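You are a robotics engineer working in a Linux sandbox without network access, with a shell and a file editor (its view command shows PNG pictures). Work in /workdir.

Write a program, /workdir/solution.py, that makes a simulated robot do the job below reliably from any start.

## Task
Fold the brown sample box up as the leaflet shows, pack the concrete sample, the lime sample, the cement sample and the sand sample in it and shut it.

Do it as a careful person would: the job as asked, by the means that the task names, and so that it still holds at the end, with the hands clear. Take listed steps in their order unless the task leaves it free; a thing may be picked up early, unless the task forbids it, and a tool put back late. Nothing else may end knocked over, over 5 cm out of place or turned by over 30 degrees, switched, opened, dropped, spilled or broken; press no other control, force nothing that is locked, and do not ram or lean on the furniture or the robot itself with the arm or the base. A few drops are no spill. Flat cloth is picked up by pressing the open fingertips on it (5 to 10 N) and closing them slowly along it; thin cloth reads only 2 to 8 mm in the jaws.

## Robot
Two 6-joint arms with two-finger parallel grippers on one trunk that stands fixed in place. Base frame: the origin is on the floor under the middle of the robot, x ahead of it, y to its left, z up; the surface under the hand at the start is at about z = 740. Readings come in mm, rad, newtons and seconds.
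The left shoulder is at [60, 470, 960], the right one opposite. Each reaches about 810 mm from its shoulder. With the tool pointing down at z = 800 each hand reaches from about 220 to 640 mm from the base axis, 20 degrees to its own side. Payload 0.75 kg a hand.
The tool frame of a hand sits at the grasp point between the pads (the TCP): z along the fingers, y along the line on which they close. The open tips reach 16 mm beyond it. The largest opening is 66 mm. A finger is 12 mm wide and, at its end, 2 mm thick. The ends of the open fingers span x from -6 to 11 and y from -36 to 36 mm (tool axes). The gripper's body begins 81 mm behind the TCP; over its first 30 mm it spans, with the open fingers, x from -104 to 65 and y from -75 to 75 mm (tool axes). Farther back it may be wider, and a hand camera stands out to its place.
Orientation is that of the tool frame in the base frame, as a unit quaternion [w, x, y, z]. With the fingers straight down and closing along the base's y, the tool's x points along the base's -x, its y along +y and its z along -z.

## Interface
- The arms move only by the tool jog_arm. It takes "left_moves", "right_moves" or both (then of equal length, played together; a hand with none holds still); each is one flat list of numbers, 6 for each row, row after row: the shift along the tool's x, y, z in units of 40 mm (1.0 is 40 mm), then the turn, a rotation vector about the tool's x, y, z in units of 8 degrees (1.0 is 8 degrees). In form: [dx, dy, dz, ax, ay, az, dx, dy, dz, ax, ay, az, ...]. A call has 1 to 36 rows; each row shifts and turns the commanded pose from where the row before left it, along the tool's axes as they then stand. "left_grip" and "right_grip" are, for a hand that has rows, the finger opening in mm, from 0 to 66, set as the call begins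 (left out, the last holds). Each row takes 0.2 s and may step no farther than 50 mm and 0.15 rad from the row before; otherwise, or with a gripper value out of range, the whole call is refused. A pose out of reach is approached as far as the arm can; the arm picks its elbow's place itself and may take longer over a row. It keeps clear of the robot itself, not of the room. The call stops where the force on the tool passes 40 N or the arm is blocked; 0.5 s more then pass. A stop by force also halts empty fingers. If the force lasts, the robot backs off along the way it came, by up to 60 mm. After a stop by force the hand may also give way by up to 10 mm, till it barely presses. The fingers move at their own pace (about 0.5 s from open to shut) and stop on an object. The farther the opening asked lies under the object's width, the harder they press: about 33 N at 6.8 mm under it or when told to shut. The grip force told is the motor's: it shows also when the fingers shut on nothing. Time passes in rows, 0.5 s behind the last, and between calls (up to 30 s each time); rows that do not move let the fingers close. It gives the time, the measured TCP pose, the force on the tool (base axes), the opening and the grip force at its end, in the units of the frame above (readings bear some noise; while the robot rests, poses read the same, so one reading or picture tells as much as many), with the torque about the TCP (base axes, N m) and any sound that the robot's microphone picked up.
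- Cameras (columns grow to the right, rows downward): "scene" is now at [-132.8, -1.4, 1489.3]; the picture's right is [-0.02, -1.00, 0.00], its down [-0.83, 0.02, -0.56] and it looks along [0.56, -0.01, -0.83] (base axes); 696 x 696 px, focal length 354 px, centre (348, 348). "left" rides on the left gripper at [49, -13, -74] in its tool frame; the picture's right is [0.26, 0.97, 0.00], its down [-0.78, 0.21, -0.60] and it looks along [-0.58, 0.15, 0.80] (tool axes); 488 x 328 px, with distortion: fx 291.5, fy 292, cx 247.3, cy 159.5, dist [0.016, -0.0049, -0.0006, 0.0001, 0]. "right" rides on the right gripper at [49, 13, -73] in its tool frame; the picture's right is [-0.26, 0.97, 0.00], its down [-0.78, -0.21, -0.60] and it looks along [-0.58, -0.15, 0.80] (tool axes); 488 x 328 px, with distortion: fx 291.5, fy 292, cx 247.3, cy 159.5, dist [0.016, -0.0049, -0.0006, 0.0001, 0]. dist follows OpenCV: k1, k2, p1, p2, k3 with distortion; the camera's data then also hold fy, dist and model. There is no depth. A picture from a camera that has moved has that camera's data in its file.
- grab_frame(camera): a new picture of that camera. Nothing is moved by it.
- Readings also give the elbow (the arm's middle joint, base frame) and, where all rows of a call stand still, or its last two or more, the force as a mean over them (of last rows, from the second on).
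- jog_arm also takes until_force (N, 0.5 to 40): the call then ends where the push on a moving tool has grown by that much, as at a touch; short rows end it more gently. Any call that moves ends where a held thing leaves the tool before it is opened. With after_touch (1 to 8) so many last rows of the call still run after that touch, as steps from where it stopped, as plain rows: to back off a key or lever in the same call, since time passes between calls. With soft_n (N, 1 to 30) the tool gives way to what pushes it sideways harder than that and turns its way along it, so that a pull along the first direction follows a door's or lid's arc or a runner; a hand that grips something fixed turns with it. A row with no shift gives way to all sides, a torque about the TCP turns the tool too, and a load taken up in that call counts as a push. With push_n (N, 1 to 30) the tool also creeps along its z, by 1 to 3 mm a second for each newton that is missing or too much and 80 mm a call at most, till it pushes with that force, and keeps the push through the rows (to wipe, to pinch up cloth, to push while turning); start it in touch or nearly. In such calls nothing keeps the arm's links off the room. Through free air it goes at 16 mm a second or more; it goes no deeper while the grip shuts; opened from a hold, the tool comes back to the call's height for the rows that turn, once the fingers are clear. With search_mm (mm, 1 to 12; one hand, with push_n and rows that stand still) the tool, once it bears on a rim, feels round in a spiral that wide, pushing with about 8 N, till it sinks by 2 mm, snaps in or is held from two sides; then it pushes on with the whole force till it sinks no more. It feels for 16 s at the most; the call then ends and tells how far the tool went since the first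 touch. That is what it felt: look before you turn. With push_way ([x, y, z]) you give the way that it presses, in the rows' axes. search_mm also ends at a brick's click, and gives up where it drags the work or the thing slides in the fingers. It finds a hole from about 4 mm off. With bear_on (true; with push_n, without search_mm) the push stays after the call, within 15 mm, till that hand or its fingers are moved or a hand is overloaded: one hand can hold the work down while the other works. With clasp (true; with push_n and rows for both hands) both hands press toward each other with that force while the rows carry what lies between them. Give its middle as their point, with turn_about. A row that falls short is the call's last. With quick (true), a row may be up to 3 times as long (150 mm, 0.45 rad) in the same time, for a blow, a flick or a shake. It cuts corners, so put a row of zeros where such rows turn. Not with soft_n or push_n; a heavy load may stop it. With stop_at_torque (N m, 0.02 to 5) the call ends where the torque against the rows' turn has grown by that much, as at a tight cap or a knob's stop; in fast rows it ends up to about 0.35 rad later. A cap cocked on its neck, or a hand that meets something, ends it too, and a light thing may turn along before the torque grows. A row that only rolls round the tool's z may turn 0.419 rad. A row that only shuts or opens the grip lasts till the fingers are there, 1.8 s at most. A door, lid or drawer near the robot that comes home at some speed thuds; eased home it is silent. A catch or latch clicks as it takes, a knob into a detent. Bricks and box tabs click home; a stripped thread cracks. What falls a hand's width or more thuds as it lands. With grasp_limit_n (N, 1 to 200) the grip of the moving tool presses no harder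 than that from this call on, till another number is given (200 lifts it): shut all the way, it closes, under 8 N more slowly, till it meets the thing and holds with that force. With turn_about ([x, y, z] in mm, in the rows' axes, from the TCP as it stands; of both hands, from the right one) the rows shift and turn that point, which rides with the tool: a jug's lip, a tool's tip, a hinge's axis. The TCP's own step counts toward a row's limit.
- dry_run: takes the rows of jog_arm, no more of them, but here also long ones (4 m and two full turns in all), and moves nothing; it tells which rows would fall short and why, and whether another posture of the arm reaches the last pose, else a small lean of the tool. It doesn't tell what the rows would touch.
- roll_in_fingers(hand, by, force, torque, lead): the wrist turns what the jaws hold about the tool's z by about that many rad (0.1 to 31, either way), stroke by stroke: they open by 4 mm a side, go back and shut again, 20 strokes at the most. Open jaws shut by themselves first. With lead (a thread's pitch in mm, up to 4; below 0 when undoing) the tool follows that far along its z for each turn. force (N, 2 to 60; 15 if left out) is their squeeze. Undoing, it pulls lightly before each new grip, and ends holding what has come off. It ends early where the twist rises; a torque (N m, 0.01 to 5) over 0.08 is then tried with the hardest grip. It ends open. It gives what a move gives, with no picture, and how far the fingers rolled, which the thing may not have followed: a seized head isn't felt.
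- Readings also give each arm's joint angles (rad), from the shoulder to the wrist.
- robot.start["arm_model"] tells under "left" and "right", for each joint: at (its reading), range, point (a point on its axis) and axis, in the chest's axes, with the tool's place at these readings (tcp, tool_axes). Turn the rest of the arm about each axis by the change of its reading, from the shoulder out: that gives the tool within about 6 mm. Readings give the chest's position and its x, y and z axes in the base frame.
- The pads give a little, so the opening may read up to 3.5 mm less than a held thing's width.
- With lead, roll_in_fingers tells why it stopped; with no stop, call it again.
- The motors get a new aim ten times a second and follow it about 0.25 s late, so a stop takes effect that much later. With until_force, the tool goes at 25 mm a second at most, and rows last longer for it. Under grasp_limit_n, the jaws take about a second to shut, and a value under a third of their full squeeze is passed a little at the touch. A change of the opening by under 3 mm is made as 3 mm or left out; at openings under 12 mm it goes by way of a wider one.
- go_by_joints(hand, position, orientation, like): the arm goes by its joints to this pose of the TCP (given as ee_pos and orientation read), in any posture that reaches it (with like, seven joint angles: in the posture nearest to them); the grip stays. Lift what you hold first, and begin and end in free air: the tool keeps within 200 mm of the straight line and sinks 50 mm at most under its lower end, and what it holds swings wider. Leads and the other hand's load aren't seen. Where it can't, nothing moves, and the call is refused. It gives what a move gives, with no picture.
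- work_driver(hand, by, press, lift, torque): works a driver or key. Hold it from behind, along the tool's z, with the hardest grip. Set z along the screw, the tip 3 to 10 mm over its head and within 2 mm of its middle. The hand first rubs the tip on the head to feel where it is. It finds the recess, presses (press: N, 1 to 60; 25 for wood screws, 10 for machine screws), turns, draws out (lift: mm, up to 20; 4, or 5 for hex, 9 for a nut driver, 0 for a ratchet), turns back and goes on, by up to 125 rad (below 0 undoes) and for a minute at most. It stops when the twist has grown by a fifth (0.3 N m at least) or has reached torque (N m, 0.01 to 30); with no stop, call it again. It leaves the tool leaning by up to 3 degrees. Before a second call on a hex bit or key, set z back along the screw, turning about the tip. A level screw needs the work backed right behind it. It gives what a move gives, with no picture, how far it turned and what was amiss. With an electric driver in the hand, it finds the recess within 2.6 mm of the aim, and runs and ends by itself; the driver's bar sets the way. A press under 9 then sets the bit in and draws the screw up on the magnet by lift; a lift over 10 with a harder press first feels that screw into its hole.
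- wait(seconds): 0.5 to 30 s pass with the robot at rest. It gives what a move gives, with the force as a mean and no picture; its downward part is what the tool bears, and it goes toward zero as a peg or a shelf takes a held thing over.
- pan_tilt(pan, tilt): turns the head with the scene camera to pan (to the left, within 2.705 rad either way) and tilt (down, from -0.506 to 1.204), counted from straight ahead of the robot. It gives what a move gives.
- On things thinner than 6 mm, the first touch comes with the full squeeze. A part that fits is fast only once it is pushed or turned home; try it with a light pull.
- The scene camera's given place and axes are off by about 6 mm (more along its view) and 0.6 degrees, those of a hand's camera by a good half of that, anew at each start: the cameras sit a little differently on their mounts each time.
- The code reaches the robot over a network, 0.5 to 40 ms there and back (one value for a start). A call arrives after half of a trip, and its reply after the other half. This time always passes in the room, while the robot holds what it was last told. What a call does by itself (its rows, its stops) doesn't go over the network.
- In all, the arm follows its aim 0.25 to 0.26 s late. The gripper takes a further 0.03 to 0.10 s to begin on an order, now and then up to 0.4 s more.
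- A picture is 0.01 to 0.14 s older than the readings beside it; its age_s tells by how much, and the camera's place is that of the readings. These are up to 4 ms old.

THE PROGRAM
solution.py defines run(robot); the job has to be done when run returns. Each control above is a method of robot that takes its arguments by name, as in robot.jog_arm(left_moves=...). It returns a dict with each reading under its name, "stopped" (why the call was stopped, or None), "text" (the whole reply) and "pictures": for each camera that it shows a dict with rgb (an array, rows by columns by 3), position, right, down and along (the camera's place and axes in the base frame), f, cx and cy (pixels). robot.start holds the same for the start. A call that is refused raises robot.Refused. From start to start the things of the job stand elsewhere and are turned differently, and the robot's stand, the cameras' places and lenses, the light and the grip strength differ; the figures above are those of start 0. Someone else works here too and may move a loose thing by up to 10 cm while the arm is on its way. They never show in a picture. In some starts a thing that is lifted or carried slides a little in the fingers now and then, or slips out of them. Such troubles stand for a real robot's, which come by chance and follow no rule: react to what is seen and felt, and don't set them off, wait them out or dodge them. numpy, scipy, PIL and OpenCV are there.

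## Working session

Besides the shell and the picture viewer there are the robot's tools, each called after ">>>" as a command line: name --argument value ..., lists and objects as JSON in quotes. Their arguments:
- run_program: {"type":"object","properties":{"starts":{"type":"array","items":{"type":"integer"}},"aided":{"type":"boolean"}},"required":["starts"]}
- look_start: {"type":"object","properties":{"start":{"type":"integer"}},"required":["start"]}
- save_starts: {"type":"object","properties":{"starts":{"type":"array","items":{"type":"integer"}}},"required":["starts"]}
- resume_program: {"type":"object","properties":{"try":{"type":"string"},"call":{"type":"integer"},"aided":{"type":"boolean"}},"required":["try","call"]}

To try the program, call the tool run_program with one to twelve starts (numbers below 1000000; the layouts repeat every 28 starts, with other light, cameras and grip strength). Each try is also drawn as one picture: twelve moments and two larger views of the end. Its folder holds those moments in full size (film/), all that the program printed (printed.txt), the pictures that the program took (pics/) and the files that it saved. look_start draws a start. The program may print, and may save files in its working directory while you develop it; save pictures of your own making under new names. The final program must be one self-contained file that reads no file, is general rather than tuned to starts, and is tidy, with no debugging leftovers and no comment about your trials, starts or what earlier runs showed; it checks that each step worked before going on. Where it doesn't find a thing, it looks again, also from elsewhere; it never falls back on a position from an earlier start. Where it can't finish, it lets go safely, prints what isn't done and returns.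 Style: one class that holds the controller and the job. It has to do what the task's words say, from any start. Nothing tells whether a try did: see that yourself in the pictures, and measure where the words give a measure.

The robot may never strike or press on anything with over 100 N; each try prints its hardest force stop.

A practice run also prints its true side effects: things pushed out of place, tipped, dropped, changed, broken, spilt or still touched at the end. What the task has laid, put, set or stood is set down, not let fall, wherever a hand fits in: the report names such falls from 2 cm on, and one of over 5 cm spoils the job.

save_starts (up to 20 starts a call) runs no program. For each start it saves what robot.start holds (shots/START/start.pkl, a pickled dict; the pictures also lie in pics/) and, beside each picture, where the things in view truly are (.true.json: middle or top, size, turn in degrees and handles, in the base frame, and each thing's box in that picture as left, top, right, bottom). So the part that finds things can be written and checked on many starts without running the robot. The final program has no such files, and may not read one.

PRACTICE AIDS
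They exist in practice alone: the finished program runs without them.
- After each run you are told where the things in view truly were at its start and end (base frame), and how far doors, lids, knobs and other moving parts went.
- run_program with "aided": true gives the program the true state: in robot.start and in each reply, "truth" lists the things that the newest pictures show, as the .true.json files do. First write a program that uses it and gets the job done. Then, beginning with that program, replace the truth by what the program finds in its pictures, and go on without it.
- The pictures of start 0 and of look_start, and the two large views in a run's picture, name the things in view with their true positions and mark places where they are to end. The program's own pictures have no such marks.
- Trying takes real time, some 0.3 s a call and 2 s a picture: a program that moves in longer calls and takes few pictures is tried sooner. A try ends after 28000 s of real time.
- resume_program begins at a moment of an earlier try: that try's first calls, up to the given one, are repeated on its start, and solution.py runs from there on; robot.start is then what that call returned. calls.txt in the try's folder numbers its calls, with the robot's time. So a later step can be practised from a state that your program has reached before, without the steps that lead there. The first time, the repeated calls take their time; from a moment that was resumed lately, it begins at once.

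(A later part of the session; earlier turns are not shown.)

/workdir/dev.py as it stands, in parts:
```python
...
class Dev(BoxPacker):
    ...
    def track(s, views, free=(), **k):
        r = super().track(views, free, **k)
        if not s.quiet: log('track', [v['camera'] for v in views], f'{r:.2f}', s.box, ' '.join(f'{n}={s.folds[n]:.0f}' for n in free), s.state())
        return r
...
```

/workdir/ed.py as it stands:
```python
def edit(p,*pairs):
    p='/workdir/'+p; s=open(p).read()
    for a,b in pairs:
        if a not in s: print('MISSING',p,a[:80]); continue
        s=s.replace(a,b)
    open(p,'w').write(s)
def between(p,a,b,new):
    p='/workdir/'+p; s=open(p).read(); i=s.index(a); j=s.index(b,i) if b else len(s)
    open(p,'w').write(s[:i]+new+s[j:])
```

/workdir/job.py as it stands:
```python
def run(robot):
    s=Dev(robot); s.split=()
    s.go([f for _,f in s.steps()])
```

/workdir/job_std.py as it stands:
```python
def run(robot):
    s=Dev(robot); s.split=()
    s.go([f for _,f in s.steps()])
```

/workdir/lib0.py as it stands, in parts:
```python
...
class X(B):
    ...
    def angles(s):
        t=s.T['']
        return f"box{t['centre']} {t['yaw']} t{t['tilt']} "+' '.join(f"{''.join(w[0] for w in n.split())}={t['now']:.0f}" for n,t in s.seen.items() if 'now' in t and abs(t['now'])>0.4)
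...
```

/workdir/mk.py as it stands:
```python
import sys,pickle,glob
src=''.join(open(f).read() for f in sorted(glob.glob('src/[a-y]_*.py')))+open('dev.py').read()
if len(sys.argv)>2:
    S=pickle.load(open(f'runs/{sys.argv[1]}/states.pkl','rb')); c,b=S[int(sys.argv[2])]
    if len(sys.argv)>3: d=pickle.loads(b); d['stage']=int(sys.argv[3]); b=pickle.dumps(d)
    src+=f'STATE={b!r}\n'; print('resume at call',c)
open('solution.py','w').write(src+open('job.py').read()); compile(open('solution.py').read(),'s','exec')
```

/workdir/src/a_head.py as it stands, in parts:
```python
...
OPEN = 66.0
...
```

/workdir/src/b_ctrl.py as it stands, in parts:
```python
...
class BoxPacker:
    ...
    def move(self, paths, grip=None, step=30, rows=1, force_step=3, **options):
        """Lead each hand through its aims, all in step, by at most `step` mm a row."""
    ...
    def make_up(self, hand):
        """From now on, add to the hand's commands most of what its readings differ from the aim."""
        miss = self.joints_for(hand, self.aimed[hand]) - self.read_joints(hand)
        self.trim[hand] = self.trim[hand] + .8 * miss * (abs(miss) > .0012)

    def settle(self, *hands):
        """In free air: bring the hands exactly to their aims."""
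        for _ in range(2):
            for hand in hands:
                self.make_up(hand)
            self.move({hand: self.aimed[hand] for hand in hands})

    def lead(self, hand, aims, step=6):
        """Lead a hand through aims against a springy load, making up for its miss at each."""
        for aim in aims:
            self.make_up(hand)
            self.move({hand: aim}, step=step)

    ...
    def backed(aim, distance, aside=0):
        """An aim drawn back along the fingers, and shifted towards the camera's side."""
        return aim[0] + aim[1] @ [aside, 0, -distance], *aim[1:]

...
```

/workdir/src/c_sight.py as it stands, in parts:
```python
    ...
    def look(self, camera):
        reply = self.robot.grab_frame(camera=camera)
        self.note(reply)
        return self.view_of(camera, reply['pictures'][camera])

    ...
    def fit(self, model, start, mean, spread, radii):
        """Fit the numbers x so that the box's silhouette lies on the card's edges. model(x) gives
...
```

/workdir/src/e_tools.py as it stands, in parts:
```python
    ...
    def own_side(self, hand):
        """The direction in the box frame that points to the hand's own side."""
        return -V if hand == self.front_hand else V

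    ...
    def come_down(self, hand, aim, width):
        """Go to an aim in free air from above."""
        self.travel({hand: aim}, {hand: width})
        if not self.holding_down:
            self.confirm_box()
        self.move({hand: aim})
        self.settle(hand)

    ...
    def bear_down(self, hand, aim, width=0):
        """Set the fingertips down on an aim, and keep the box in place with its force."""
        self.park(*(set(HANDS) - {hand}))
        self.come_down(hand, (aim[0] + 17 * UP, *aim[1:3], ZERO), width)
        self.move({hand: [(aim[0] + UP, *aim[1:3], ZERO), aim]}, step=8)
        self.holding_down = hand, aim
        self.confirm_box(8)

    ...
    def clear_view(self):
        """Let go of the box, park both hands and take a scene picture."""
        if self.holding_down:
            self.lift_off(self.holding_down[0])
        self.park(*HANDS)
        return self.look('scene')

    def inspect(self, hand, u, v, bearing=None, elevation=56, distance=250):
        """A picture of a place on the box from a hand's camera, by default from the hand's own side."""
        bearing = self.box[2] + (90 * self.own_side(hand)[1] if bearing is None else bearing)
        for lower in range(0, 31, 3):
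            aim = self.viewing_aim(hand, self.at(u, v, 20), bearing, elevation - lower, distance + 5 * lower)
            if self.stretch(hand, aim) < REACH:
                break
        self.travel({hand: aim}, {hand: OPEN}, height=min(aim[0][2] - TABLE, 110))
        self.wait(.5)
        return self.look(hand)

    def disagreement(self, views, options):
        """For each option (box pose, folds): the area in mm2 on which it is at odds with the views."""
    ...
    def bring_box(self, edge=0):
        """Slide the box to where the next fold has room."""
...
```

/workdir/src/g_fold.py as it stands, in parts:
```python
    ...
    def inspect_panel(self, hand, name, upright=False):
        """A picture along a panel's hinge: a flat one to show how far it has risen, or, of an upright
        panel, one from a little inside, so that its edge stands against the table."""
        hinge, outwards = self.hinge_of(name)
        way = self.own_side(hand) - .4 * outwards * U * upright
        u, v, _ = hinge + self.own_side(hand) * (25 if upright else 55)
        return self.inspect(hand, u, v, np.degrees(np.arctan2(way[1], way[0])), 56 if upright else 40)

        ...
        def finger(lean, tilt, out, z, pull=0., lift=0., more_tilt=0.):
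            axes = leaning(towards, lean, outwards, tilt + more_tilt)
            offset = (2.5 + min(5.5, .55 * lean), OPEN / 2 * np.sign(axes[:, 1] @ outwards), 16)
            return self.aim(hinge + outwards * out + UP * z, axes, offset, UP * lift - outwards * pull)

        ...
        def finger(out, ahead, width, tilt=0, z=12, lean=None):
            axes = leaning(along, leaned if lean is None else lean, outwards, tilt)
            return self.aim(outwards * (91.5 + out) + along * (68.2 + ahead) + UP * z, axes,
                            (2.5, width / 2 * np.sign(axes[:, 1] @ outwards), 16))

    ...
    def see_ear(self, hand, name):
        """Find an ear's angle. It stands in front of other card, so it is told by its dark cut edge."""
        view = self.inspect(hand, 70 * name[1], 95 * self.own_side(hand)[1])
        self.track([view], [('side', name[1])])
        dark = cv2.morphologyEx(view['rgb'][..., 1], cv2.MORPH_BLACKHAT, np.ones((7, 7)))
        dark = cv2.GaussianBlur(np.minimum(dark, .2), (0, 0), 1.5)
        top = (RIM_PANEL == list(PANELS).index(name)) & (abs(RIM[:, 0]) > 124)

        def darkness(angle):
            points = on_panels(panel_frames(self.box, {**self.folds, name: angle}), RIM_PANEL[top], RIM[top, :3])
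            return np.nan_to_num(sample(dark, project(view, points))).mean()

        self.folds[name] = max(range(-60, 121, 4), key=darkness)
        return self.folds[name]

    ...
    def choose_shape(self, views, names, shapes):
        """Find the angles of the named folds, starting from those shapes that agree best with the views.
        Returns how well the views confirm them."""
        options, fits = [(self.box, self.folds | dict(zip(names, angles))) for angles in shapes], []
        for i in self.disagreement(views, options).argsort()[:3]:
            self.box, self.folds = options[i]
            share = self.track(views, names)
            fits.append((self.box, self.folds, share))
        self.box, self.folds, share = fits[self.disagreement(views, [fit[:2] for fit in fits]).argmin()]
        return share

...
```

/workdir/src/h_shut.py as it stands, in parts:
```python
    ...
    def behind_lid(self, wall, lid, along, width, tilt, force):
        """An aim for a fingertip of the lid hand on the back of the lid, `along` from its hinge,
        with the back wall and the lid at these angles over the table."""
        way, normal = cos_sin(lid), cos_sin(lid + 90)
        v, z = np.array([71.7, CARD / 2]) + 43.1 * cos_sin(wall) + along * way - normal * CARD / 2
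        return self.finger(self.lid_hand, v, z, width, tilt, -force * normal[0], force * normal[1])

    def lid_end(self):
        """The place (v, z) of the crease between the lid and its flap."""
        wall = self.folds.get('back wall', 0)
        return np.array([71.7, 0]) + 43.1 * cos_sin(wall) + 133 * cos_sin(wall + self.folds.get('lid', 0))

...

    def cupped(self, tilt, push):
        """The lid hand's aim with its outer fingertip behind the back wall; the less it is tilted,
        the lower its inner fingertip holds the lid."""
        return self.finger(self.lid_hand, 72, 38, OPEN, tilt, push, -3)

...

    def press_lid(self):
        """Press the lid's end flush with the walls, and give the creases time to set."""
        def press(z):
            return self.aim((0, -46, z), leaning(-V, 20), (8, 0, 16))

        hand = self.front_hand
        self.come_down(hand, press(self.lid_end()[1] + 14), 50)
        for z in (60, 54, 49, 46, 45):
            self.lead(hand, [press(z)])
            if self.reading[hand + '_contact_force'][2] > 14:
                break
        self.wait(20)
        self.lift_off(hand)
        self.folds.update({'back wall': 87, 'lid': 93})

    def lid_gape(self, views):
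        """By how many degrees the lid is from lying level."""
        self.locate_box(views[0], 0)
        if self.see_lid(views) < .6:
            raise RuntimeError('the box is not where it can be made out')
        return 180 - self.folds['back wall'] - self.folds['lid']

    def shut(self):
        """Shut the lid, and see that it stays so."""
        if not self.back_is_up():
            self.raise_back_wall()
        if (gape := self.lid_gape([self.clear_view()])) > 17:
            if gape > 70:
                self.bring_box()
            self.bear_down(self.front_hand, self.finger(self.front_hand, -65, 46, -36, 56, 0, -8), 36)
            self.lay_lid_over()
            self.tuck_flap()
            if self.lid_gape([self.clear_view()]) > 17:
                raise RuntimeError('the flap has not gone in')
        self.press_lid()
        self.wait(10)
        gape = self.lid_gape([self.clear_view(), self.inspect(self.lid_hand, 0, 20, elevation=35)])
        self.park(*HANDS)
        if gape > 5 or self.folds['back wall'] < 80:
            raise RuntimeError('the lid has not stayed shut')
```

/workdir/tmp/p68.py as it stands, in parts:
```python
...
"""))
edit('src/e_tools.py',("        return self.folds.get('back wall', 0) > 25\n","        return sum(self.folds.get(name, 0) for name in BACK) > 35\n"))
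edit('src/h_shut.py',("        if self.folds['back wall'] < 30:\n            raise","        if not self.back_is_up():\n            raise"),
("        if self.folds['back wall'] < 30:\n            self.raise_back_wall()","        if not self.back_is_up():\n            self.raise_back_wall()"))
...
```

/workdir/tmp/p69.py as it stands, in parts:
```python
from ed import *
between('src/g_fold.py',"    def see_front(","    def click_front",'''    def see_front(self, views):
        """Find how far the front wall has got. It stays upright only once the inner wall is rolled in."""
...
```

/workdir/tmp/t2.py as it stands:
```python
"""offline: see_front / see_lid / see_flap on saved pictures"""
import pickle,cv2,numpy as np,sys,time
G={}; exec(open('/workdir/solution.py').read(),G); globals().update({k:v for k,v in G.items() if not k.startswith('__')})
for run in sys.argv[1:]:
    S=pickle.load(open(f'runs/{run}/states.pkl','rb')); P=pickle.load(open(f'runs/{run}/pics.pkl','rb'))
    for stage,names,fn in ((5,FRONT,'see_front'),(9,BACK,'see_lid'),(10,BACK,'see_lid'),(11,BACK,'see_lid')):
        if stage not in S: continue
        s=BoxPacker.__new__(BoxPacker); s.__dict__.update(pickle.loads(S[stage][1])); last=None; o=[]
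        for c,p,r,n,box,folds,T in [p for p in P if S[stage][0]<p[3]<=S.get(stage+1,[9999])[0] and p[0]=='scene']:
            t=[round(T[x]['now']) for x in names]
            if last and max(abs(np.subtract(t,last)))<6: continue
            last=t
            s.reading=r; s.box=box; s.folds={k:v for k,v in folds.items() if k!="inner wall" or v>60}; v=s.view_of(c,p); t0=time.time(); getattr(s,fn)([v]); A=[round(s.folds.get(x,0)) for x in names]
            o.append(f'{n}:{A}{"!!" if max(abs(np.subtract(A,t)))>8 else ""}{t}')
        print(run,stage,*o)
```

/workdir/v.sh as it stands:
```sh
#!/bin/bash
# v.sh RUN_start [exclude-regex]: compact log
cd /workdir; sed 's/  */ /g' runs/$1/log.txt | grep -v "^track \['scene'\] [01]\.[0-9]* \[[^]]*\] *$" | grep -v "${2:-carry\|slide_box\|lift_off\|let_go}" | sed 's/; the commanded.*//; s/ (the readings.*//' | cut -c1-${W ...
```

View /workdir/tmp/m.png

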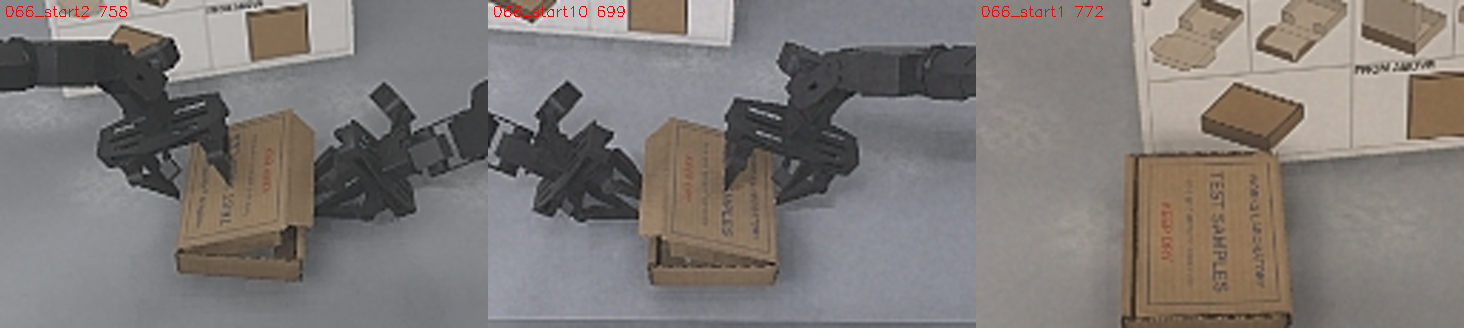

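```bash
cd /workdir && cp src/h_shut.py tmp/h_shut_old.py && cat > tmp/p70.py <<'EOF'
from ed import *
edit('src/g_fold.py',
("""            fits.append((self.box, self.folds, share))
        self.box, self.folds, share = fits[self.disagreement(views, [fit[:2] for fit in fits]).argmin()]
""","""            fits.append((share, self.box, self.folds))
        share, self.box, self.folds = max(fits, key=lambda fit: fit[0])
"""),
("        view = self.inspect(hand, 70 * name[1], 95 * self.own_side(hand)[1])\n",
 "        way = self.own_side(hand) - .45 * name[1] * U\n        view = self.inspect(hand, 72 * name[1], 92 * way[1], way)\n"),
("""        self.folds[name] = max(range(-60, 121, 4), key=darkness)
""","""        angles = np.arange(-44, 121, 4)
        wrong = self.disagreement([view], [(self.box, {**self.folds, name: angle}) for angle in angles])
        self.folds[name] = angles[np.argmax([darkness(angle) for angle in angles] - wrong / 1e4)]
"""),
("        return self.inspect(hand, u, v, np.degrees(np.arctan2(way[1], way[0])), 56 if upright else 40)",
 "        return self.inspect(hand, u, v, way, 56 if upright else 40)"))
edit('src/e_tools.py',
("    def inspect(self, hand, u, v, bearing=None, elevation=56, distance=250):",
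 "    def inspect(self, hand, u, v, way=None, elevation=56, distance=250):"),
("""        \"\"\"A picture of a place on the box from a hand's camera, by default from the hand's own side.\"\"\"
        bearing = self.box[2] + (90 * self.own_side(hand)[1] if bearing is None else bearing)
""","""        \"\"\"A picture of a place on the box from a hand's camera that stands this way from it, by default
        on the hand's own side.\"\"\"
        way = self.own_side(hand) if way is None else way
        bearing = self.box[2] + np.degrees(np.arctan2(way[1], way[0]))
"""))
between('src/h_shut.py',"    def cupped(","    def press_lid",'''    def cupped(self, tilt, push, width=OPEN):
        """The lid hand's aim with its outer fingertip behind the back wall; the less it is tilted,
        the lower its inner fingertip holds the lid."""
        return self.finger(self.lid_hand, 72, min(26 + tilt / 2, 38), width, tilt, push, -3)

    def lay_lid_over(self):
        """Push the back wall upright, and the lid over the box."""
        hand, wall, bend = self.lid_hand, self.folds['back wall'], max(self.folds['lid'], 0)
        self.bear_down(self.front_hand, self.finger(self.front_hand, -65, 46, -36, 56, 0, -8), 36)
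        if wall + bend < 72:
            self.come_down(hand, self.finger(hand, self.lid_end()[0] + 85, 90, -70, 45), OPEN)
            way = [self.behind_lid(angle, angle * 1.1 + bend, 105, -70, 45, 1)
                   for angle in np.linspace(wall - 10, 90, 6) if angle + bend < 100]
            way += [self.behind_lid(91, lid, along, -70, 45, 3) for lid, along in ((108, 100), (112, 58), (125, 58), (138, 58))
                    if lid > 90 + bend]
            self.move({hand: way}, step=10)
        else:
            way = [self.behind_lid(angle, angle, -8, 0, 50, 2) for angle in np.linspace(wall - 8, 90, 6)]
            self.come_down(hand, self.backed(way[0], 40), 0)
            self.move({hand: way}, step=5)
            for width in (22, 44, OPEN):
                self.move({hand: self.cupped(46, 2, width)}, {hand: width}, rows=2)
        self.lead(hand, [self.cupped(tilt, 2) for tilt in (42, 34, 29)])
        self.move({self.front_hand: [self.finger(self.front_hand, v, z, -36, 56) for v, z in ((-66, 49), (-76, 54), (-112, 60))]}, step=10)
        self.holding_down = None
        self.folds.update({'back wall': 90, 'lid': 65, 'flap': 58})

    def lower_lid(self, tilt, angle):
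        """Tilt the lid hand on until the lid is seen at this angle. Returns the hand's tilt."""
        for _ in range(4):
            self.track([self.look('scene')], ['lid', 'flap'])
            if self.folds['lid'] > angle - 2:
                break
            tilt -= .8 * min(angle - self.folds['lid'], 8)
            self.lead(self.lid_hand, [self.cupped(tilt, 2)])
        return tilt

    def tuck_flap(self, tilt):
        """Sweep the flap's edge in over the front wall, and lower it into the box along the fingers."""
        front, back = self.front_hand, self.lid_hand

        def ramp(v, z, push=0):
            return self.finger(front, v, z, -4, 35, push)

        self.move({front: ramp(-112, 66)}, {front: 0}, step=12)
        tilt = self.lower_lid(tilt, 68)
        high = np.clip(self.lid_end()[1] - 26, 52, 66)
        self.move({front: ramp(-96, high)}, step=8)
        self.settle(front)
        self.move({front: [ramp(-82, high - 2, 1), ramp(-71, 52, 3), ramp(-58, 50, 4), ramp(-55, 47, 4)],
                   back: [self.cupped(tilt, push) for push in (2, 4, 5, 5)]}, step=3, force_step=1.5)
        self.lead(front, [ramp(-55, 47, 4)])
        for tilt in np.linspace(tilt - 4, min(tilt - 16, 10), 4):
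            self.make_up(back)
            self.move({back: self.cupped(tilt, 4), front: ramp(-57, 47, 3)}, step=3)
            if self.reading[back + '_contact_force'][2] > 20:
                break
        self.trim[front] = np.zeros(6)
        self.move({front: ramp(-70, 52), back: self.cupped(tilt, 1)}, step=3, force_step=2)
        self.move({front: [ramp(-90, 56), ramp(-95, 90)]}, step=12)
        self.trim[back] = np.zeros(6)
        self.move({back: [self.finger(back, 82, 44, OPEN, 14), self.finger(back, 100, 100, OPEN, 14)]}, step=10)
        self.folds.update({'back wall': 86, 'lid': 90, 'flap': 88})

''')
between('src/h_shut.py',"        if (gape := ","        self.press_lid()",'''        if (gape := self.lid_gape([self.clear_view()])) > 30:
            self.bring_box()
            self.lay_lid_over()
            self.tuck_flap(29)
        elif gape > 9:
            self.come_down(self.lid_hand, self.finger(self.lid_hand, 86, 44, OPEN, gape + 10), OPEN)
            self.lead(self.lid_hand, [self.cupped(gape + 7, 1)])
            self.come_down(self.front_hand, self.finger(self.front_hand, -112, 66, -4, 35), 0)
            self.tuck_flap(gape + 7)
        if gape > 9 and self.lid_gape([self.clear_view()]) > 9:
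            raise RuntimeError('the flap has not gone in')
''')
EOF
PYTHONPATH=. python3 tmp/p70.py && python3 mk.py && python3 tmp/t2.py 066_start{1,2,4,10,23} 065_start{0,5,7,13,21} | sed 's/, /,/g' | tr ' ' '\n' | grep "!!\|start" | tr '\n' ' ' | sed 's/\(06[56]_start[0-9]* \)\(06[56]_start[0-9]* \)*\(06[56]_start[0-9]* \)/\3/g'; echo; sed -i "s/s.split=()/s.split=('tuck_flap',)/" job.py; python3 mk.py 066_start2 11
```

```text
066_start1 418:[90,90,90]!![89,81,98] 066_start2 410:[33,57,0]!![40,46,6] 444:[90,90,90]!![89,80,99] 066_start4 380:[90,90,90]!![89,80,99] 066_start10 309:[-4,16,0]!![0,0,0] 388:[90,90,90]!![89,80,99] 066_start10 572:[33,21]!![39,12] 066_start10 709:[55,43]!![91,48] 066_start23 391:[90,90,90]!![89,81,98] 066_start23 684:[28,24]!![37,14] 065_start0 315:[-2,13,0]!![0,0,0] 404:[90,90,90]!![89,81,98] 065_start5 454:[5,36,0]!![1,47,1] 523:[90,90,90]!![89,80,99] 065_start7 386:[90,90,90]!![89,81,98] 065_start13 353:[90,90,90]!![89,81,98] 065_start13 534:[31,20]!![37,11] 546:[12,27]!![16,7] 065_start21 422:[90,90,90]!![89,81,98] 065_start21 
resume at call 736
```

```bash
cd /workdir && cat > tmp/p71.py <<'EOF'
from ed import *
edit('src/g_fold.py',
("""        share, self.box, self.folds = max(fits, key=lambda fit: fit[0])
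""","""        merit = [fit[0] for fit in fits] / (self.disagreement(views, [fit[1:] for fit in fits]) + 1)
        share, self.box, self.folds = fits[merit.argmax()]
"""))
EOF
PYTHONPATH=. python3 tmp/p71.py && python3 mk.py && python3 tmp/t2.py 066_start{1,2,4,10,23} 065_start{0,5,7,13,21} | sed 's/, /,/g' | awk '{for(i=3;i<=NF;i++) if($i~/!!/ && $i!~/90,90,90\]!!\[89/) printf "%s %s  ",$1,$i}'; python3 mk.py 066_start2 11
```

```text
066_start2 410:[33,57,0]!![40,46,6]  066_start10 572:[33,21]!![39,12]  066_start10 709:[56,41]!![91,48]  065_start5 454:[5,36,0]!![1,47,1]  065_start13 534:[31,20]!![37,11]  065_start13 546:[12,27]!![16,7]  resume at call 736
```

>>> resume_program --try "066_start2" --call 736 --aided true

```text
start 2: the program ran to its end; ended at 1417 s after 62 calls; force stops 0; side effects: none; picture: runs/067_start2/film.png
truly, at the start (base frame, mm): brown sample box middle [463.0, -75.0, 741.0], turned 40.0 degrees; concrete sample middle [290.0, -285.0, 754.0], turned 81.0 degrees; brown sample box inside top [462.0, -73.0, 743.0], turned 40.0 degrees; lime sample middle [488.0, 213.0, 756.0], turned -27.0 degrees; cement sample middle [479.0, -320.0, 756.0], turned 76.0 degrees; sand sample middle [658.0, 345.0, 756.0], turned 80.0 degrees; brown sample box left side middle [376.0, -148.0, 741.0], turned to 0.0 degrees (shut 90.0, open 0.0); brown sample box left back ear middle [317.0, -77.0, 741.0], turned to 0.0 degrees (shut 90.0, open 0.0); brown sample box left front ear middle [438.0, -220.0, 741.0], turned to -0.0 degrees (shut 90.0, open 0.0); brown sample box left lid wing middle [265.0, -1.0, 741.0], turned to 0.0 degrees (shut 90.0, open 0.0); brown sample box back wall middle [403.0, -3.0, 741.0], turned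 to -0.0 degrees (shut 90.0, open 0.0); brown sample box lid flap middle [292.0, 128.0, 741.0], turned to 0.0 degrees (shut 90.0, open 0.0); brown sample box front wall middle [523.0, -146.0, 741.0], turned to -0.0 degrees (shut 90.0, open 0.0); brown sample box lid middle [346.0, 64.0, 741.0], turned to 0.0 degrees (shut 90.0, open 0.0); brown sample box wall top middle [539.0, -165.0, 741.0], turned to -0.0 degrees (shut 90.0, open 0.0); brown sample box inner wall middle [555.0, -184.0, 741.0], turned to 0.0 degrees (shut 90.0, open 0.0)
truly, at the end (base frame, mm): brown sample box middle [403.0, -22.0, 741.0], turned -3.0 degrees; brown sample box inside top [404.0, -20.0, 743.0], turned -3.0 degrees
truly, parts that move: brown sample box left side turns from 90 (shut) to 0 (open) degrees: 0 at the start, 0 to 141.6 on the way, 89.7 at the end; brown sample box left back ear turns from 90 (shut) to 0 (open) degrees: 0 at the start, -15.7 to 157.7 on the way, 89.3 at the end; brown sample box left front ear turns from 90 (shut) to 0 (open) degrees: -0 at the start, -15.8 to 151.1 on the way, 89.5 at the end; brown sample box left lid wing turns from 90 (shut) to 0 (open) degrees: 0 at the start, 0 to 172 on the way, 98.6 at the end; brown sample box back wall turns from 90 (shut) to 0 (open) degrees: -0 at the start, -1.5 to 90.6 on the way, 87.3 at the end; brown sample box lid flap turns from 90 (shut) to 0 (open) degrees: 0 at the start, 0 to 127.5 on the way, 84 at the end; brown sample box front wall turns from 90 (shut) to 0 (open) degrees: -0 at the start, -0.4 to 91.4 on the way, 89.3 at the end; brown sample box lid turns from 90 (shut) to 0 (open) degrees: 0 at the start, -0.4 to 95.6 on the way, 95.5 at the end
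```

```bash
cd /workdir && ./v.sh 067_start2 "lift_off\|^travel\|^come_down" | head -48
```

```text
=== stage 11 after call 736
track ['scene'] 0.91 [404.2 -10.2 -2.3] back wall=35 lid=15 
track ['scene'] 0.90 [404.2 -10.1 -2.8] back wall=31 lid=20 
track ['scene'] 0.92 [403.6 -10.4 -2. ] back wall=39 lid=10 
[1318] bear_down r(0,-65,47)e(1,0,1)w38F(-4,-2,16) 
[1332] lay_lid_over l(-9,25,83)e(-9,-4,-1)F(-7,6,6) lid=50 bw=91 
[1333] lead l(-3,73,34)e(-3,1,-4)F(-8,9,4) lid=54 BE-=90 
[1334] lead l(-1,73,37)e(-1,1,-1)F(-8,9,2) lid=60 
[1334] lead l(1,74,37)e(1,2,-1)F(-8,10,2) lid=64 
[1337] lay_lid_over r(0,-112,59)e(0,0,-1)w36 box(408,-13,-2.0,t0) lid=63 
[1338] tuck_flap r(1,-112,66)e(1,0,0)w0 
track ['scene'] 1.03 [405.2 -13.5 -1.5] lid=64 flap=58 
[1339] lead l(0,70,40)e(0,-2,2)F(-6,7,3) box(408,-17,-1.0,t0) lid=65 
track ['scene'] 1.00 [405.6 -17.3 -1.1] lid=66 flap=57 
[1340] tuck_flap r(1,-97,67)e(1,-1,1)w0 
[1343] tuck_flap r(-1,-79,66)e(-1,3,2)w0F(-4,-4,2) l(0,71,40)e(0,-1,2)F(-6,7,3) box(408,-20,-1.0,t0) 
[1344] tuck_flap r(-3,-64,55)e(-3,7,3)w0F(-3,-5,2) l(-2,66,42)e(-2,-6,4)F(-5,10,3) box(407,-24,-1.0,t0) fl=94 lid=64 
[1346] tuck_flap r(-5,-49,55)e(-5,9,5)w0F(-3,-6,2) l(-5,63,42)e(-5,-9,4)F(-3,10,3) box(405,-27,-2.0,t0) fl=125 
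[1347] tuck_flap r(-5,-47,52)e(-5,8,5)w0F(-5,-11,6) l(-4,64,41)e(-4,-8,3)F(-4,10,4) fl=128 lid=65 bw=89 
[1348] lead r(-5,-49,49)e(-5,6,2)w0F(-4,-7,3) box(405,-28,-2.0,t0) fl=126 lid=63 bw=91 
[1348] tuck_flap l(-4,62,43)e(-4,-10,6)F(-5,7,6) r(-5,-55,45)e(-5,2,-2)w0F(4,1,-2) box(405,-29,-2.0,t0) fl=118 lid=66 bw=90 
[1349] tuck_flap l(-4,65,41)e(-4,-7,5)F(-6,3,5) r(-6,-57,43)e(-6,0,-4)w0F(1,1,-1) lid=75 bw=88 
[1350] tuck_flap l(1,69,38)e(1,-3,5)F(-8,9,13) r(-3,-60,43)e(-3,-3,-4)w0F(2,-3,0) box(410,-26,-2.0,t0) fl=112 lid=84 bw=86 BE+=89 BE-=89 
[1350] tuck_flap l(2,68,41)e(2,-4,10)F(-10,12,20) r(-2,-61,43)e(-2,-4,-4)w0F(3,-3,0) box(411,-27,-2.0,t0) 
[1352] tuck_flap r(-5,-65,44)e(-5,5,-8)w0 l(2,67,39)e(2,-5,8)F(-2,-5,16) box(410,-28,-3.0,t0) fl=110 lid=87 
[1353] tuck_flap r(-10,-82,50)e(-10,8,-6)w0 box(409,-31,-4.0,t0) bw=87 fl=84 lid=96 
[1354] tuck_flap r(-4,-98,77)e(-4,-3,-13)w0 
[1355] tuck_flap l(-4,89,28)e(-4,7,-16) box(403,-22,-3.0,t0) 
[1357] tuck_flap l(-4,108,83)e(-4,8,-17) 
track ['scene'] 0.96 [399. -23.1 -3.4] back wall=85 lid=92 
track ['scene'] 0.89 [399.5 -23. -3.4] back wall=85 lid=89 
track ['scene'] 0.95 [399.2 -23.2 -3.3] back wall=85 lid=93 
[1368] lead r(1,-43,64)e(1,3,4)w50 
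[1368] lead r(0,-46,55)e(0,0,1)w50 
[1369] lead r(0,-47,49)e(0,-1,0)w50 
[1370] lead r(0,-46,46)e(0,0,0)w50 
[1371] lead r(0,-46,45)e(0,0,0)w50 
wait20 
wait10 
track ['scene', 'left'] 0.99 [397.2 -20.3 -3.3] back wall=89 lid=92 
track ['scene', 'left'] 0.93 [399. -23. -3.4] back wall=85 lid=90 
track ['scene', 'left'] 0.98 [397.2 -20.5 -3.3] back wall=88 lid=90 
=== stage 12 after call 798
```

```bash
cd /workdir && cat > tmp/p72.py <<'EOF'
from ed import *
edit('src/h_shut.py',
("[self.finger(back, 82, 44, OPEN, 14), self.finger(back, 100, 100, OPEN, 14)]","[self.finger(back, 79, 58, OPEN, 14), self.finger(back, 100, 110, OPEN, 14)]"),
("for push in (2, 4, 5, 5)]}","for push in (2, 3, 4, 4)]}"))
EOF
PYTHONPATH=. python3 tmp/p72.py; python3 mk.py 066_start10 11
```

```text
resume at call 677
```

>>> resume_program --try "066_start10" --call 709 --aided true

```text
start 10: the program ran to its end; ended at 1374 s after 66 calls; force stops 0; side effects: none; picture: runs/068_start10/film.png
truly, at the start (base frame, mm): brown sample box middle [484.0, 172.0, 741.0], turned -180.0 degrees; concrete sample middle [530.0, -211.0, 754.0], turned 83.0 degrees; brown sample box inside top [484.0, 170.0, 743.0], turned -180.0 degrees; lime sample middle [413.0, 432.0, 756.0], turned 112.0 degrees; cement sample middle [611.0, -129.0, 756.0], turned 55.0 degrees; sand sample middle [585.0, 422.0, 756.0], turned -130.0 degrees; brown sample box right lid wing middle [382.0, -13.0, 741.0], turned to 0.0 degrees (shut 90.0, open 0.0); brown sample box lid flap middle [486.0, -93.0, 741.0], turned to 0.0 degrees (shut 90.0, open 0.0); brown sample box lid middle [485.0, -10.0, 741.0], turned to 0.0 degrees (shut 90.0, open 0.0); brown sample box right back ear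 middle [372.0, 78.0, 741.0], turned to 0.0 degrees (shut 90.0, open 0.0); brown sample box inner wall middle [483.0, 314.0, 741.0], turned to 0.0 degrees (shut 90.0, open 0.0); brown sample box wall top middle [483.0, 290.0, 741.0], turned to -0.0 degrees (shut 90.0, open 0.0); brown sample box front wall middle [483.0, 265.0, 741.0], turned to -0.0 degrees (shut 90.0, open 0.0); brown sample box right front ear middle [370.0, 266.0, 741.0], turned to -0.0 degrees (shut 90.0, open 0.0); brown sample box back wall middle [485.0, 78.0, 741.0], turned to -0.0 degrees (shut 90.0, open 0.0); brown sample box left front ear middle [596.0, 268.0, 741.0], turned to -0.0 degrees (shut 90.0, open 0.0)
truly, at the end (base frame, mm): brown sample box middle [392.0, 31.0, 741.0], turned -178.0 degrees; brown sample box inside top [392.0, 29.0, 743.0], turned -178.0 degrees; lime sample middle [352.0, 46.0, 759.0], turned 20.0 degrees; sand sample middle [430.0, 50.0, 759.0], turned 141.0 degrees
truly, parts that move: brown sample box right lid wing turns from 90 (shut) to 0 (open) degrees: 0 at the start, 0 to 172 on the way, 98.8 at the end; brown sample box lid flap turns from 90 (shut) to 0 (open) degrees: 0 at the start, 0 to 122.5 on the way, 84.3 at the end; brown sample box lid turns from 90 (shut) to 0 (open) degrees: 0 at the start, -0.3 to 95.6 on the way, 95.2 at the end; brown sample box right back ear turns from 90 (shut) to 0 (open) degrees: 0 at the start, -11.8 to 159.7 on the way, 89.3 at the end; brown sample box inner wall turns from 90 (shut) to 0 (open) degrees: 0 at the start, 0 to 110.2 on the way, 87.6 at the end; brown sample box wall top turns from 90 (shut) to 0 (open) degrees: -0 at the start, -0 to 98.3 on the way, 91.5 at the end; brown sample box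 front wall turns from 90 (shut) to 0 (open) degrees: -0 at the start, -0.3 to 91.5 on the way, 89.3 at the end; brown sample box right front ear turns from 90 (shut) to 0 (open) degrees: -0 at the start, -11.9 to 153.3 on the way, 89.5 at the end
```

```bash
cd /workdir && ./v.sh 068_start10 "lift_off\|^travel\|^come_down" | head -42;  python3 mk.py 066_start2 11
```

```text
=== stage 11 after call 677
track ['scene'] 0.50 [ 402.3 3.6 -180.7] box(404,7,180.0,t0) lid=48 
track ['scene'] 0.36 [ 398.7 20.7 -167.4] back wall=53 lid=43 
track ['scene'] 0.40 [ 400.6 17.5 -170.1] back wall=61 lid=30 
track ['scene'] 0.43 [ 401.2 15.5 -171.8] back wall=55 lid=37 
TROUBLE lid_gape < shut RuntimeError('the box is not where it can be made out')
track ['scene'] 0.94 [ 401.9 4.5 -180.3] back wall=52 lid=47 
track ['scene'] 0.95 [ 401.8 4.1 -180.3] back wall=54 lid=45 
track ['scene'] 0.94 [ 401.9 3.5 -180.4] back wall=55 lid=43 
track ['scene'] 0.95 [ 401.9 3.6 -180.5] back wall=54 lid=44 
track ['scene'] 0.96 [ 401.9 4.1 -180.3] back wall=52 lid=47 
track ['scene'] 0.95 [ 401.9 3.1 -180.5] back wall=56 lid=42 
[1276] bear_down l(0,-66,44)e(0,-1,-2)w38F(-2,1,13) 
[1286] lay_lid_over r(-4,77,35)e(-4,4,-2)w0F(4,6,3) box(403,7,180.0,t0) bw=86 
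[1287] lay_lid_over r(-8,88,25)e(-8,16,-13)w21F(-1,5,-4) box(405,9,-180.0,t0) bw=91 BE-=92 BE+=92 lid=47 
[1288] lay_lid_over r(-14,99,19)e(-14,27,-19)w43F(0,12,-6) box(410,12,-179.0,t3) BE-=95 BE+=95 
[1288] lay_lid_over r(-12,93,26)e(-12,21,-12)F(-3,1,-5) box(415,31,-177.0,t0) iw=88 bw=75 lid=48 BE-=91 
[1289] lead r(14,60,39)e(14,-12,1)F(-2,0,-4) box(405,27,179.0,t0) lid=59 bw=84 BE+=91 
[1290] lead r(5,66,44)e(5,-6,6)F(6,4,2) box(406,27,179.0,t0) lid=64 bw=81 
[1291] lead r(2,69,39)e(2,-3,1)F(5,4,3) bw=83 lid=69 BE+=89 BE-=89 
[1293] lay_lid_over l(2,-113,59)e(2,-1,-1)w36 box(406,26,179.0,t0) 
[1294] tuck_flap l(1,-113,66)e(1,-1,0)w0 
track ['scene'] 0.92 [ 404.6 16.7 -181.7] lid=65 flap=61 
[1296] lead r(-1,73,37)e(-1,1,-1)F(6,7,3) bw=91 BE-=90 BE+=90 
track ['scene'] 1.01 [ 405.3 22.2 -181.5] lid=71 flap=61 
[1296] tuck_flap l(2,-96,65)e(2,0,4)w0 box(406,27,179.0,t0) lid=70 
[1299] tuck_flap l(1,-79,59)e(1,3,0)w0F(5,-5,2) r(-3,73,38)e(-3,1,0)F(6,7,2) lid=71 
[1301] tuck_flap l(2,-66,52)e(2,5,0)w0F(4,-6,2) r(-3,71,39)e(-3,-1,1)F(2,6,5) box(406,29,-180.0,t0) fl=92 lid=70 
[1303] tuck_flap l(1,-51,52)e(1,7,2)w0F(4,-7,3) r(-3,68,39)e(-3,-4,1)F(0,3,2) box(406,31,-179.0,t0) fl=120 
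[1304] tuck_flap l(2,-48,50)e(2,7,3)w0F(5,-9,5) r(-3,70,39)e(-3,-2,1)F(1,7,4) fl=122 lid=73 bw=87 
[1304] lead l(3,-50,48)e(3,5,1)w0F(3,-6,1) box(405,32,-179.0,t0) fl=118 lid=74 
[1305] tuck_flap r(-1,68,41)e(-1,-4,4)F(3,8,3) l(5,-54,45)e(5,3,-2)w0F(-3,1,-3) box(403,33,-180.0,t0) fl=116 
[1306] tuck_flap r(-1,67,43)e(-1,-5,8)F(5,8,10) l(5,-56,43)e(5,1,-4)w0F(-2,-1,-4) bw=90 
[1306] tuck_flap r(-2,67,40)e(-2,-5,7)F(6,9,16) l(2,-62,41)e(2,-5,-6)w0F(-1,-5,-5) box(404,33,-180.0,t0) fl=112 lid=81 
[1307] tuck_flap r(-2,67,43)e(-2,-5,12)F(8,13,23) l(3,-63,41)e(3,-6,-6)w0F(0,-4,0) 
[1309] tuck_flap l(6,-65,41)e(6,5,-11)w0 r(-4,67,41)e(-4,-5,10)F(5,5,20) box(403,36,-179.0,t0) fl=108 lid=88 bw=86 
[1310] tuck_flap l(10,-82,47)e(10,8,-9)w0 box(398,40,-178.0,t0) fl=85 lid=96 W-=100 
[1311] tuck_flap l(6,-97,77)e(6,-2,-13)w0 
[1312] tuck_flap r(7,82,40)e(7,3,-18) box(392,31,-179.0,t0) 
[1314] tuck_flap r(7,103,92)e(7,3,-18) 
track ['scene'] 0.79 [ 390.4 27.2 -179.3] back wall=87 lid=92 
track ['scene'] 0.84 [ 390.7 27. -179.4] back wall=88 lid=89 
resume at call 736
```

>>> resume_program --try "066_start2" --call 779 --aided true

```text
start 2: the program ran to its end; ended at 1490 s after 53 calls; force stops 0; side effects: none; picture: runs/069_start2/film.png
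truly, at the start (base frame, mm): brown sample box middle [463.0, -75.0, 741.0], turned 40.0 degrees; concrete sample middle [290.0, -285.0, 754.0], turned 81.0 degrees; brown sample box inside top [462.0, -73.0, 743.0], turned 40.0 degrees; lime sample middle [488.0, 213.0, 756.0], turned -27.0 degrees; cement sample middle [479.0, -320.0, 756.0], turned 76.0 degrees; sand sample middle [658.0, 345.0, 756.0], turned 80.0 degrees; brown sample box left side middle [376.0, -148.0, 741.0], turned to 0.0 degrees (shut 90.0, open 0.0); brown sample box left back ear middle [317.0, -77.0, 741.0], turned to 0.0 degrees (shut 90.0, open 0.0); brown sample box left front ear middle [438.0, -220.0, 741.0], turned to -0.0 degrees (shut 90.0, open 0.0); brown sample box left lid wing middle [265.0, -1.0, 741.0], turned to 0.0 degrees (shut 90.0, open 0.0); brown sample box back wall middle [403.0, -3.0, 741.0], turned to -0.0 degrees (shut 90.0, open 0.0); brown sample box lid flap middle [292.0, 128.0, 741.0], turned to 0.0 degrees (shut 90.0, open 0.0); brown sample box front wall middle [523.0, -146.0, 741.0], turned to -0.0 degrees (shut 90.0, open 0.0); brown sample box lid middle [346.0, 64.0, 741.0], turned to 0.0 degrees (shut 90.0, open 0.0); brown sample box wall top middle [539.0, -165.0, 741.0], turned to -0.0 degrees (shut 90.0, open 0.0); brown sample box inner wall middle [555.0, -184.0, 741.0], turned to 0.0 degrees (shut 90.0, open 0.0)
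truly, at the end (base frame, mm): brown sample box middle [404.0, -20.0, 741.0], turned -12.0 degrees; brown sample box inside top [404.0, -18.0, 743.0], turned -12.0 degrees
truly, parts that move: brown sample box left side turns from 90 (shut) to 0 (open) degrees: 0 at the start, 0 to 89.7 on the way, 89.7 at the end; brown sample box left back ear turns from 90 (shut) to 0 (open) degrees: 0 at the start, 0 to 0 on the way, 0 at the end; brown sample box left front ear turns from 90 (shut) to 0 (open) degrees: -0 at the start, -0 to -0 on the way, -0 at the end; brown sample box left lid wing turns from 90 (shut) to 0 (open) degrees: 0 at the start, 0 to 99.5 on the way, 97.6 at the end; brown sample box back wall turns from 90 (shut) to 0 (open) degrees: -0 at the start, -0 to 91 on the way, 87.2 at the end; brown sample box lid flap turns from 90 (shut) to 0 (open) degrees: 0 at the start, 0 to 118.6 on the way, 84.7 at the end; brown sample box front wall turns from 90 (shut) to 0 (open) degrees: -0 at the start, -0 to 89.3 on the way, 89.3 at the end; brown sample box lid turns from 90 (shut) to 0 (open) degrees: 0 at the start, 0 to 95.6 on the way, 94.8 at the end
```

```bash
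cd /workdir && ./v.sh 069_start2 "lift_off\|^travel\|^come_down" | head -30
```

```text
=== stage 11 after call 736
track ['scene'] 0.31 [411. -12.8 -4.4] box(411,-15,-9.0,t0) 
track ['scene'] 0.23 [428.1 -49.6 36. ] back wall=94 lid=92 
track ['scene'] 0.21 [428.4 -49.5 35.8] back wall=83 lid=90 
track ['scene'] 0.24 [429.5 -49.6 36.4] back wall=12 lid=50 
TROUBLE lid_gape < shut RuntimeError('the box is not where it can be made out')
track ['scene'] 1.01 [408.8 -10.4 -8.2] back wall=89 lid=77 
track ['scene'] 0.92 [409.2 -9.9 -8.7] back wall=92 lid=92 
track ['scene'] 0.99 [408.8 -11.1 -8.2] back wall=88 lid=78 
track ['scene'] 1.00 [408.7 -10. -8.2] back wall=90 lid=76 
track ['scene'] 0.89 [409. -10.9 -8.7] back wall=91 lid=93 
track ['scene'] 0.96 [408.7 -11.8 -8.1] back wall=87 lid=79 
[1406] lead l(-3,69,37)e(-3,-3,1)F(-8,6,3) lid=76 fl=66 
[1412] tuck_flap r(0,-111,66)e(0,1,0)w0 
track ['scene'] 1.02 [408.6 -14.4 -8.5] lid=75 flap=62 
[1414] tuck_flap r(3,-94,55)e(3,2,3)w0 
settle lid=75 
[1417] tuck_flap r(1,-81,50)e(1,1,0)w0F(-4,-5,2) l(-3,68,38)e(-3,-4,1)F(-8,8,3) box(411,-19,-9.0,t0) fl=69 lid=73 
[1418] tuck_flap r(2,-74,49)e(2,-3,-3)w0F(-5,-14,1) l(-2,69,38)e(-2,-3,2)F(-6,9,4) box(413,-19,-8.0,t0) fl=82 lid=72 
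[1420] tuck_flap r(11,-66,50)e(11,-8,0)w0F(-5,-18,6) l(4,75,39)e(4,3,2)F(-6,15,4) box(421,-13,-7.0,t0) fl=83 
[1420] tuck_flap r(13,-60,50)e(13,-5,3)w0F(-4,-16,8) l(6,77,39)e(6,5,2)F(-4,13,7) box(423,-12,-7.0,t0) fl=91 lid=71 
[1421] lead r(3,-52,49)e(3,3,2)w0F(2,-9,4) box(412,-20,-8.0,t0) fl=119 lid=74 
[1422] tuck_flap l(-1,65,40)e(-1,-7,6)F(-9,13,7) r(-1,-58,44)e(-1,-1,-3)w0F(5,-4,-3) box(411,-22,-10.0,t0) fl=116 
[1423] tuck_flap l(0,65,43)e(0,-7,10)F(-10,14,16) r(-1,-60,43)e(-1,-3,-4)w0F(4,-4,-1) box(411,-23,-10.0,t0) fl=114 lid=75 
[1423] tuck_flap l(2,65,47)e(2,-7,17)F(-15,20,26) r(0,-60,43)e(0,-3,-4)w0F(4,-6,1) box(412,-24,-10.0,t0) 
[1425] tuck_flap r(0,-68,42)e(0,2,-10)w0 l(4,63,42)e(4,-9,12)F(-5,4,20) box(413,-29,-11.0,t0) fl=111 lid=85 
[1426] tuck_flap r(-8,-83,46)e(-8,7,-10)w0 box(405,-36,-12.0,t0) fl=95 lid=91 
[1427] tuck_flap r(0,-100,71)e(0,-5,-19)w0 lid=96 fl=84 
[1428] tuck_flap l(-7,84,40)e(-7,5,-18) box(401,-22,-12.0,t0) 
[1430] tuck_flap l(-7,105,92)e(-7,5,-18) 
```

```bash
cd /workdir && cat > tmp/p73.py <<'EOF'
from ed import *
edit('src/h_shut.py',
("""            way = [self.behind_lid(angle, angle, -8, 0, 50, 2) for angle in np.linspace(wall - 8, 90, 6)]
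            self.come_down(hand, self.backed(way[0], 40), 0)
            self.move({hand: way}, step=5)
            for width in (22, 44, OPEN):
                self.move({hand: self.cupped(46, 2, width)}, {hand: width}, rows=2)
""","""            way = [self.behind_lid(angle, angle, -7, OPEN, 56, 2) for angle in np.linspace(wall - 8, 90, 6)]
            self.come_down(hand, self.finger(hand, 165, 34, OPEN, 56), OPEN)
            self.move({hand: way + [self.cupped(48, 2)]}, step=5)
"""),
("    def cupped(self, tilt, push, width=OPEN):","    def cupped(self, tilt, push):"),
("min(26 + tilt / 2, 38), width, tilt","min(26 + tilt / 2, 38), OPEN, tilt"),
("""        self.move({front: ramp(-70, 52), back: self.cupped(tilt, 1)}, step=3, force_step=2)
        self.move({front: [ramp(-90, 56), ramp(-95, 90)]}, step=12)
""","""        self.move({front: ramp(-70, 59), back: self.cupped(tilt, 1)}, step=3, force_step=2)
        self.move({front: [ramp(-90, 70), ramp(-95, 95)]}, step=12)
"""))
EOF
PYTHONPATH=. python3 tmp/p73.py; cp job_std.py job.py; python3 mk.py
```

```text
(no output)
```

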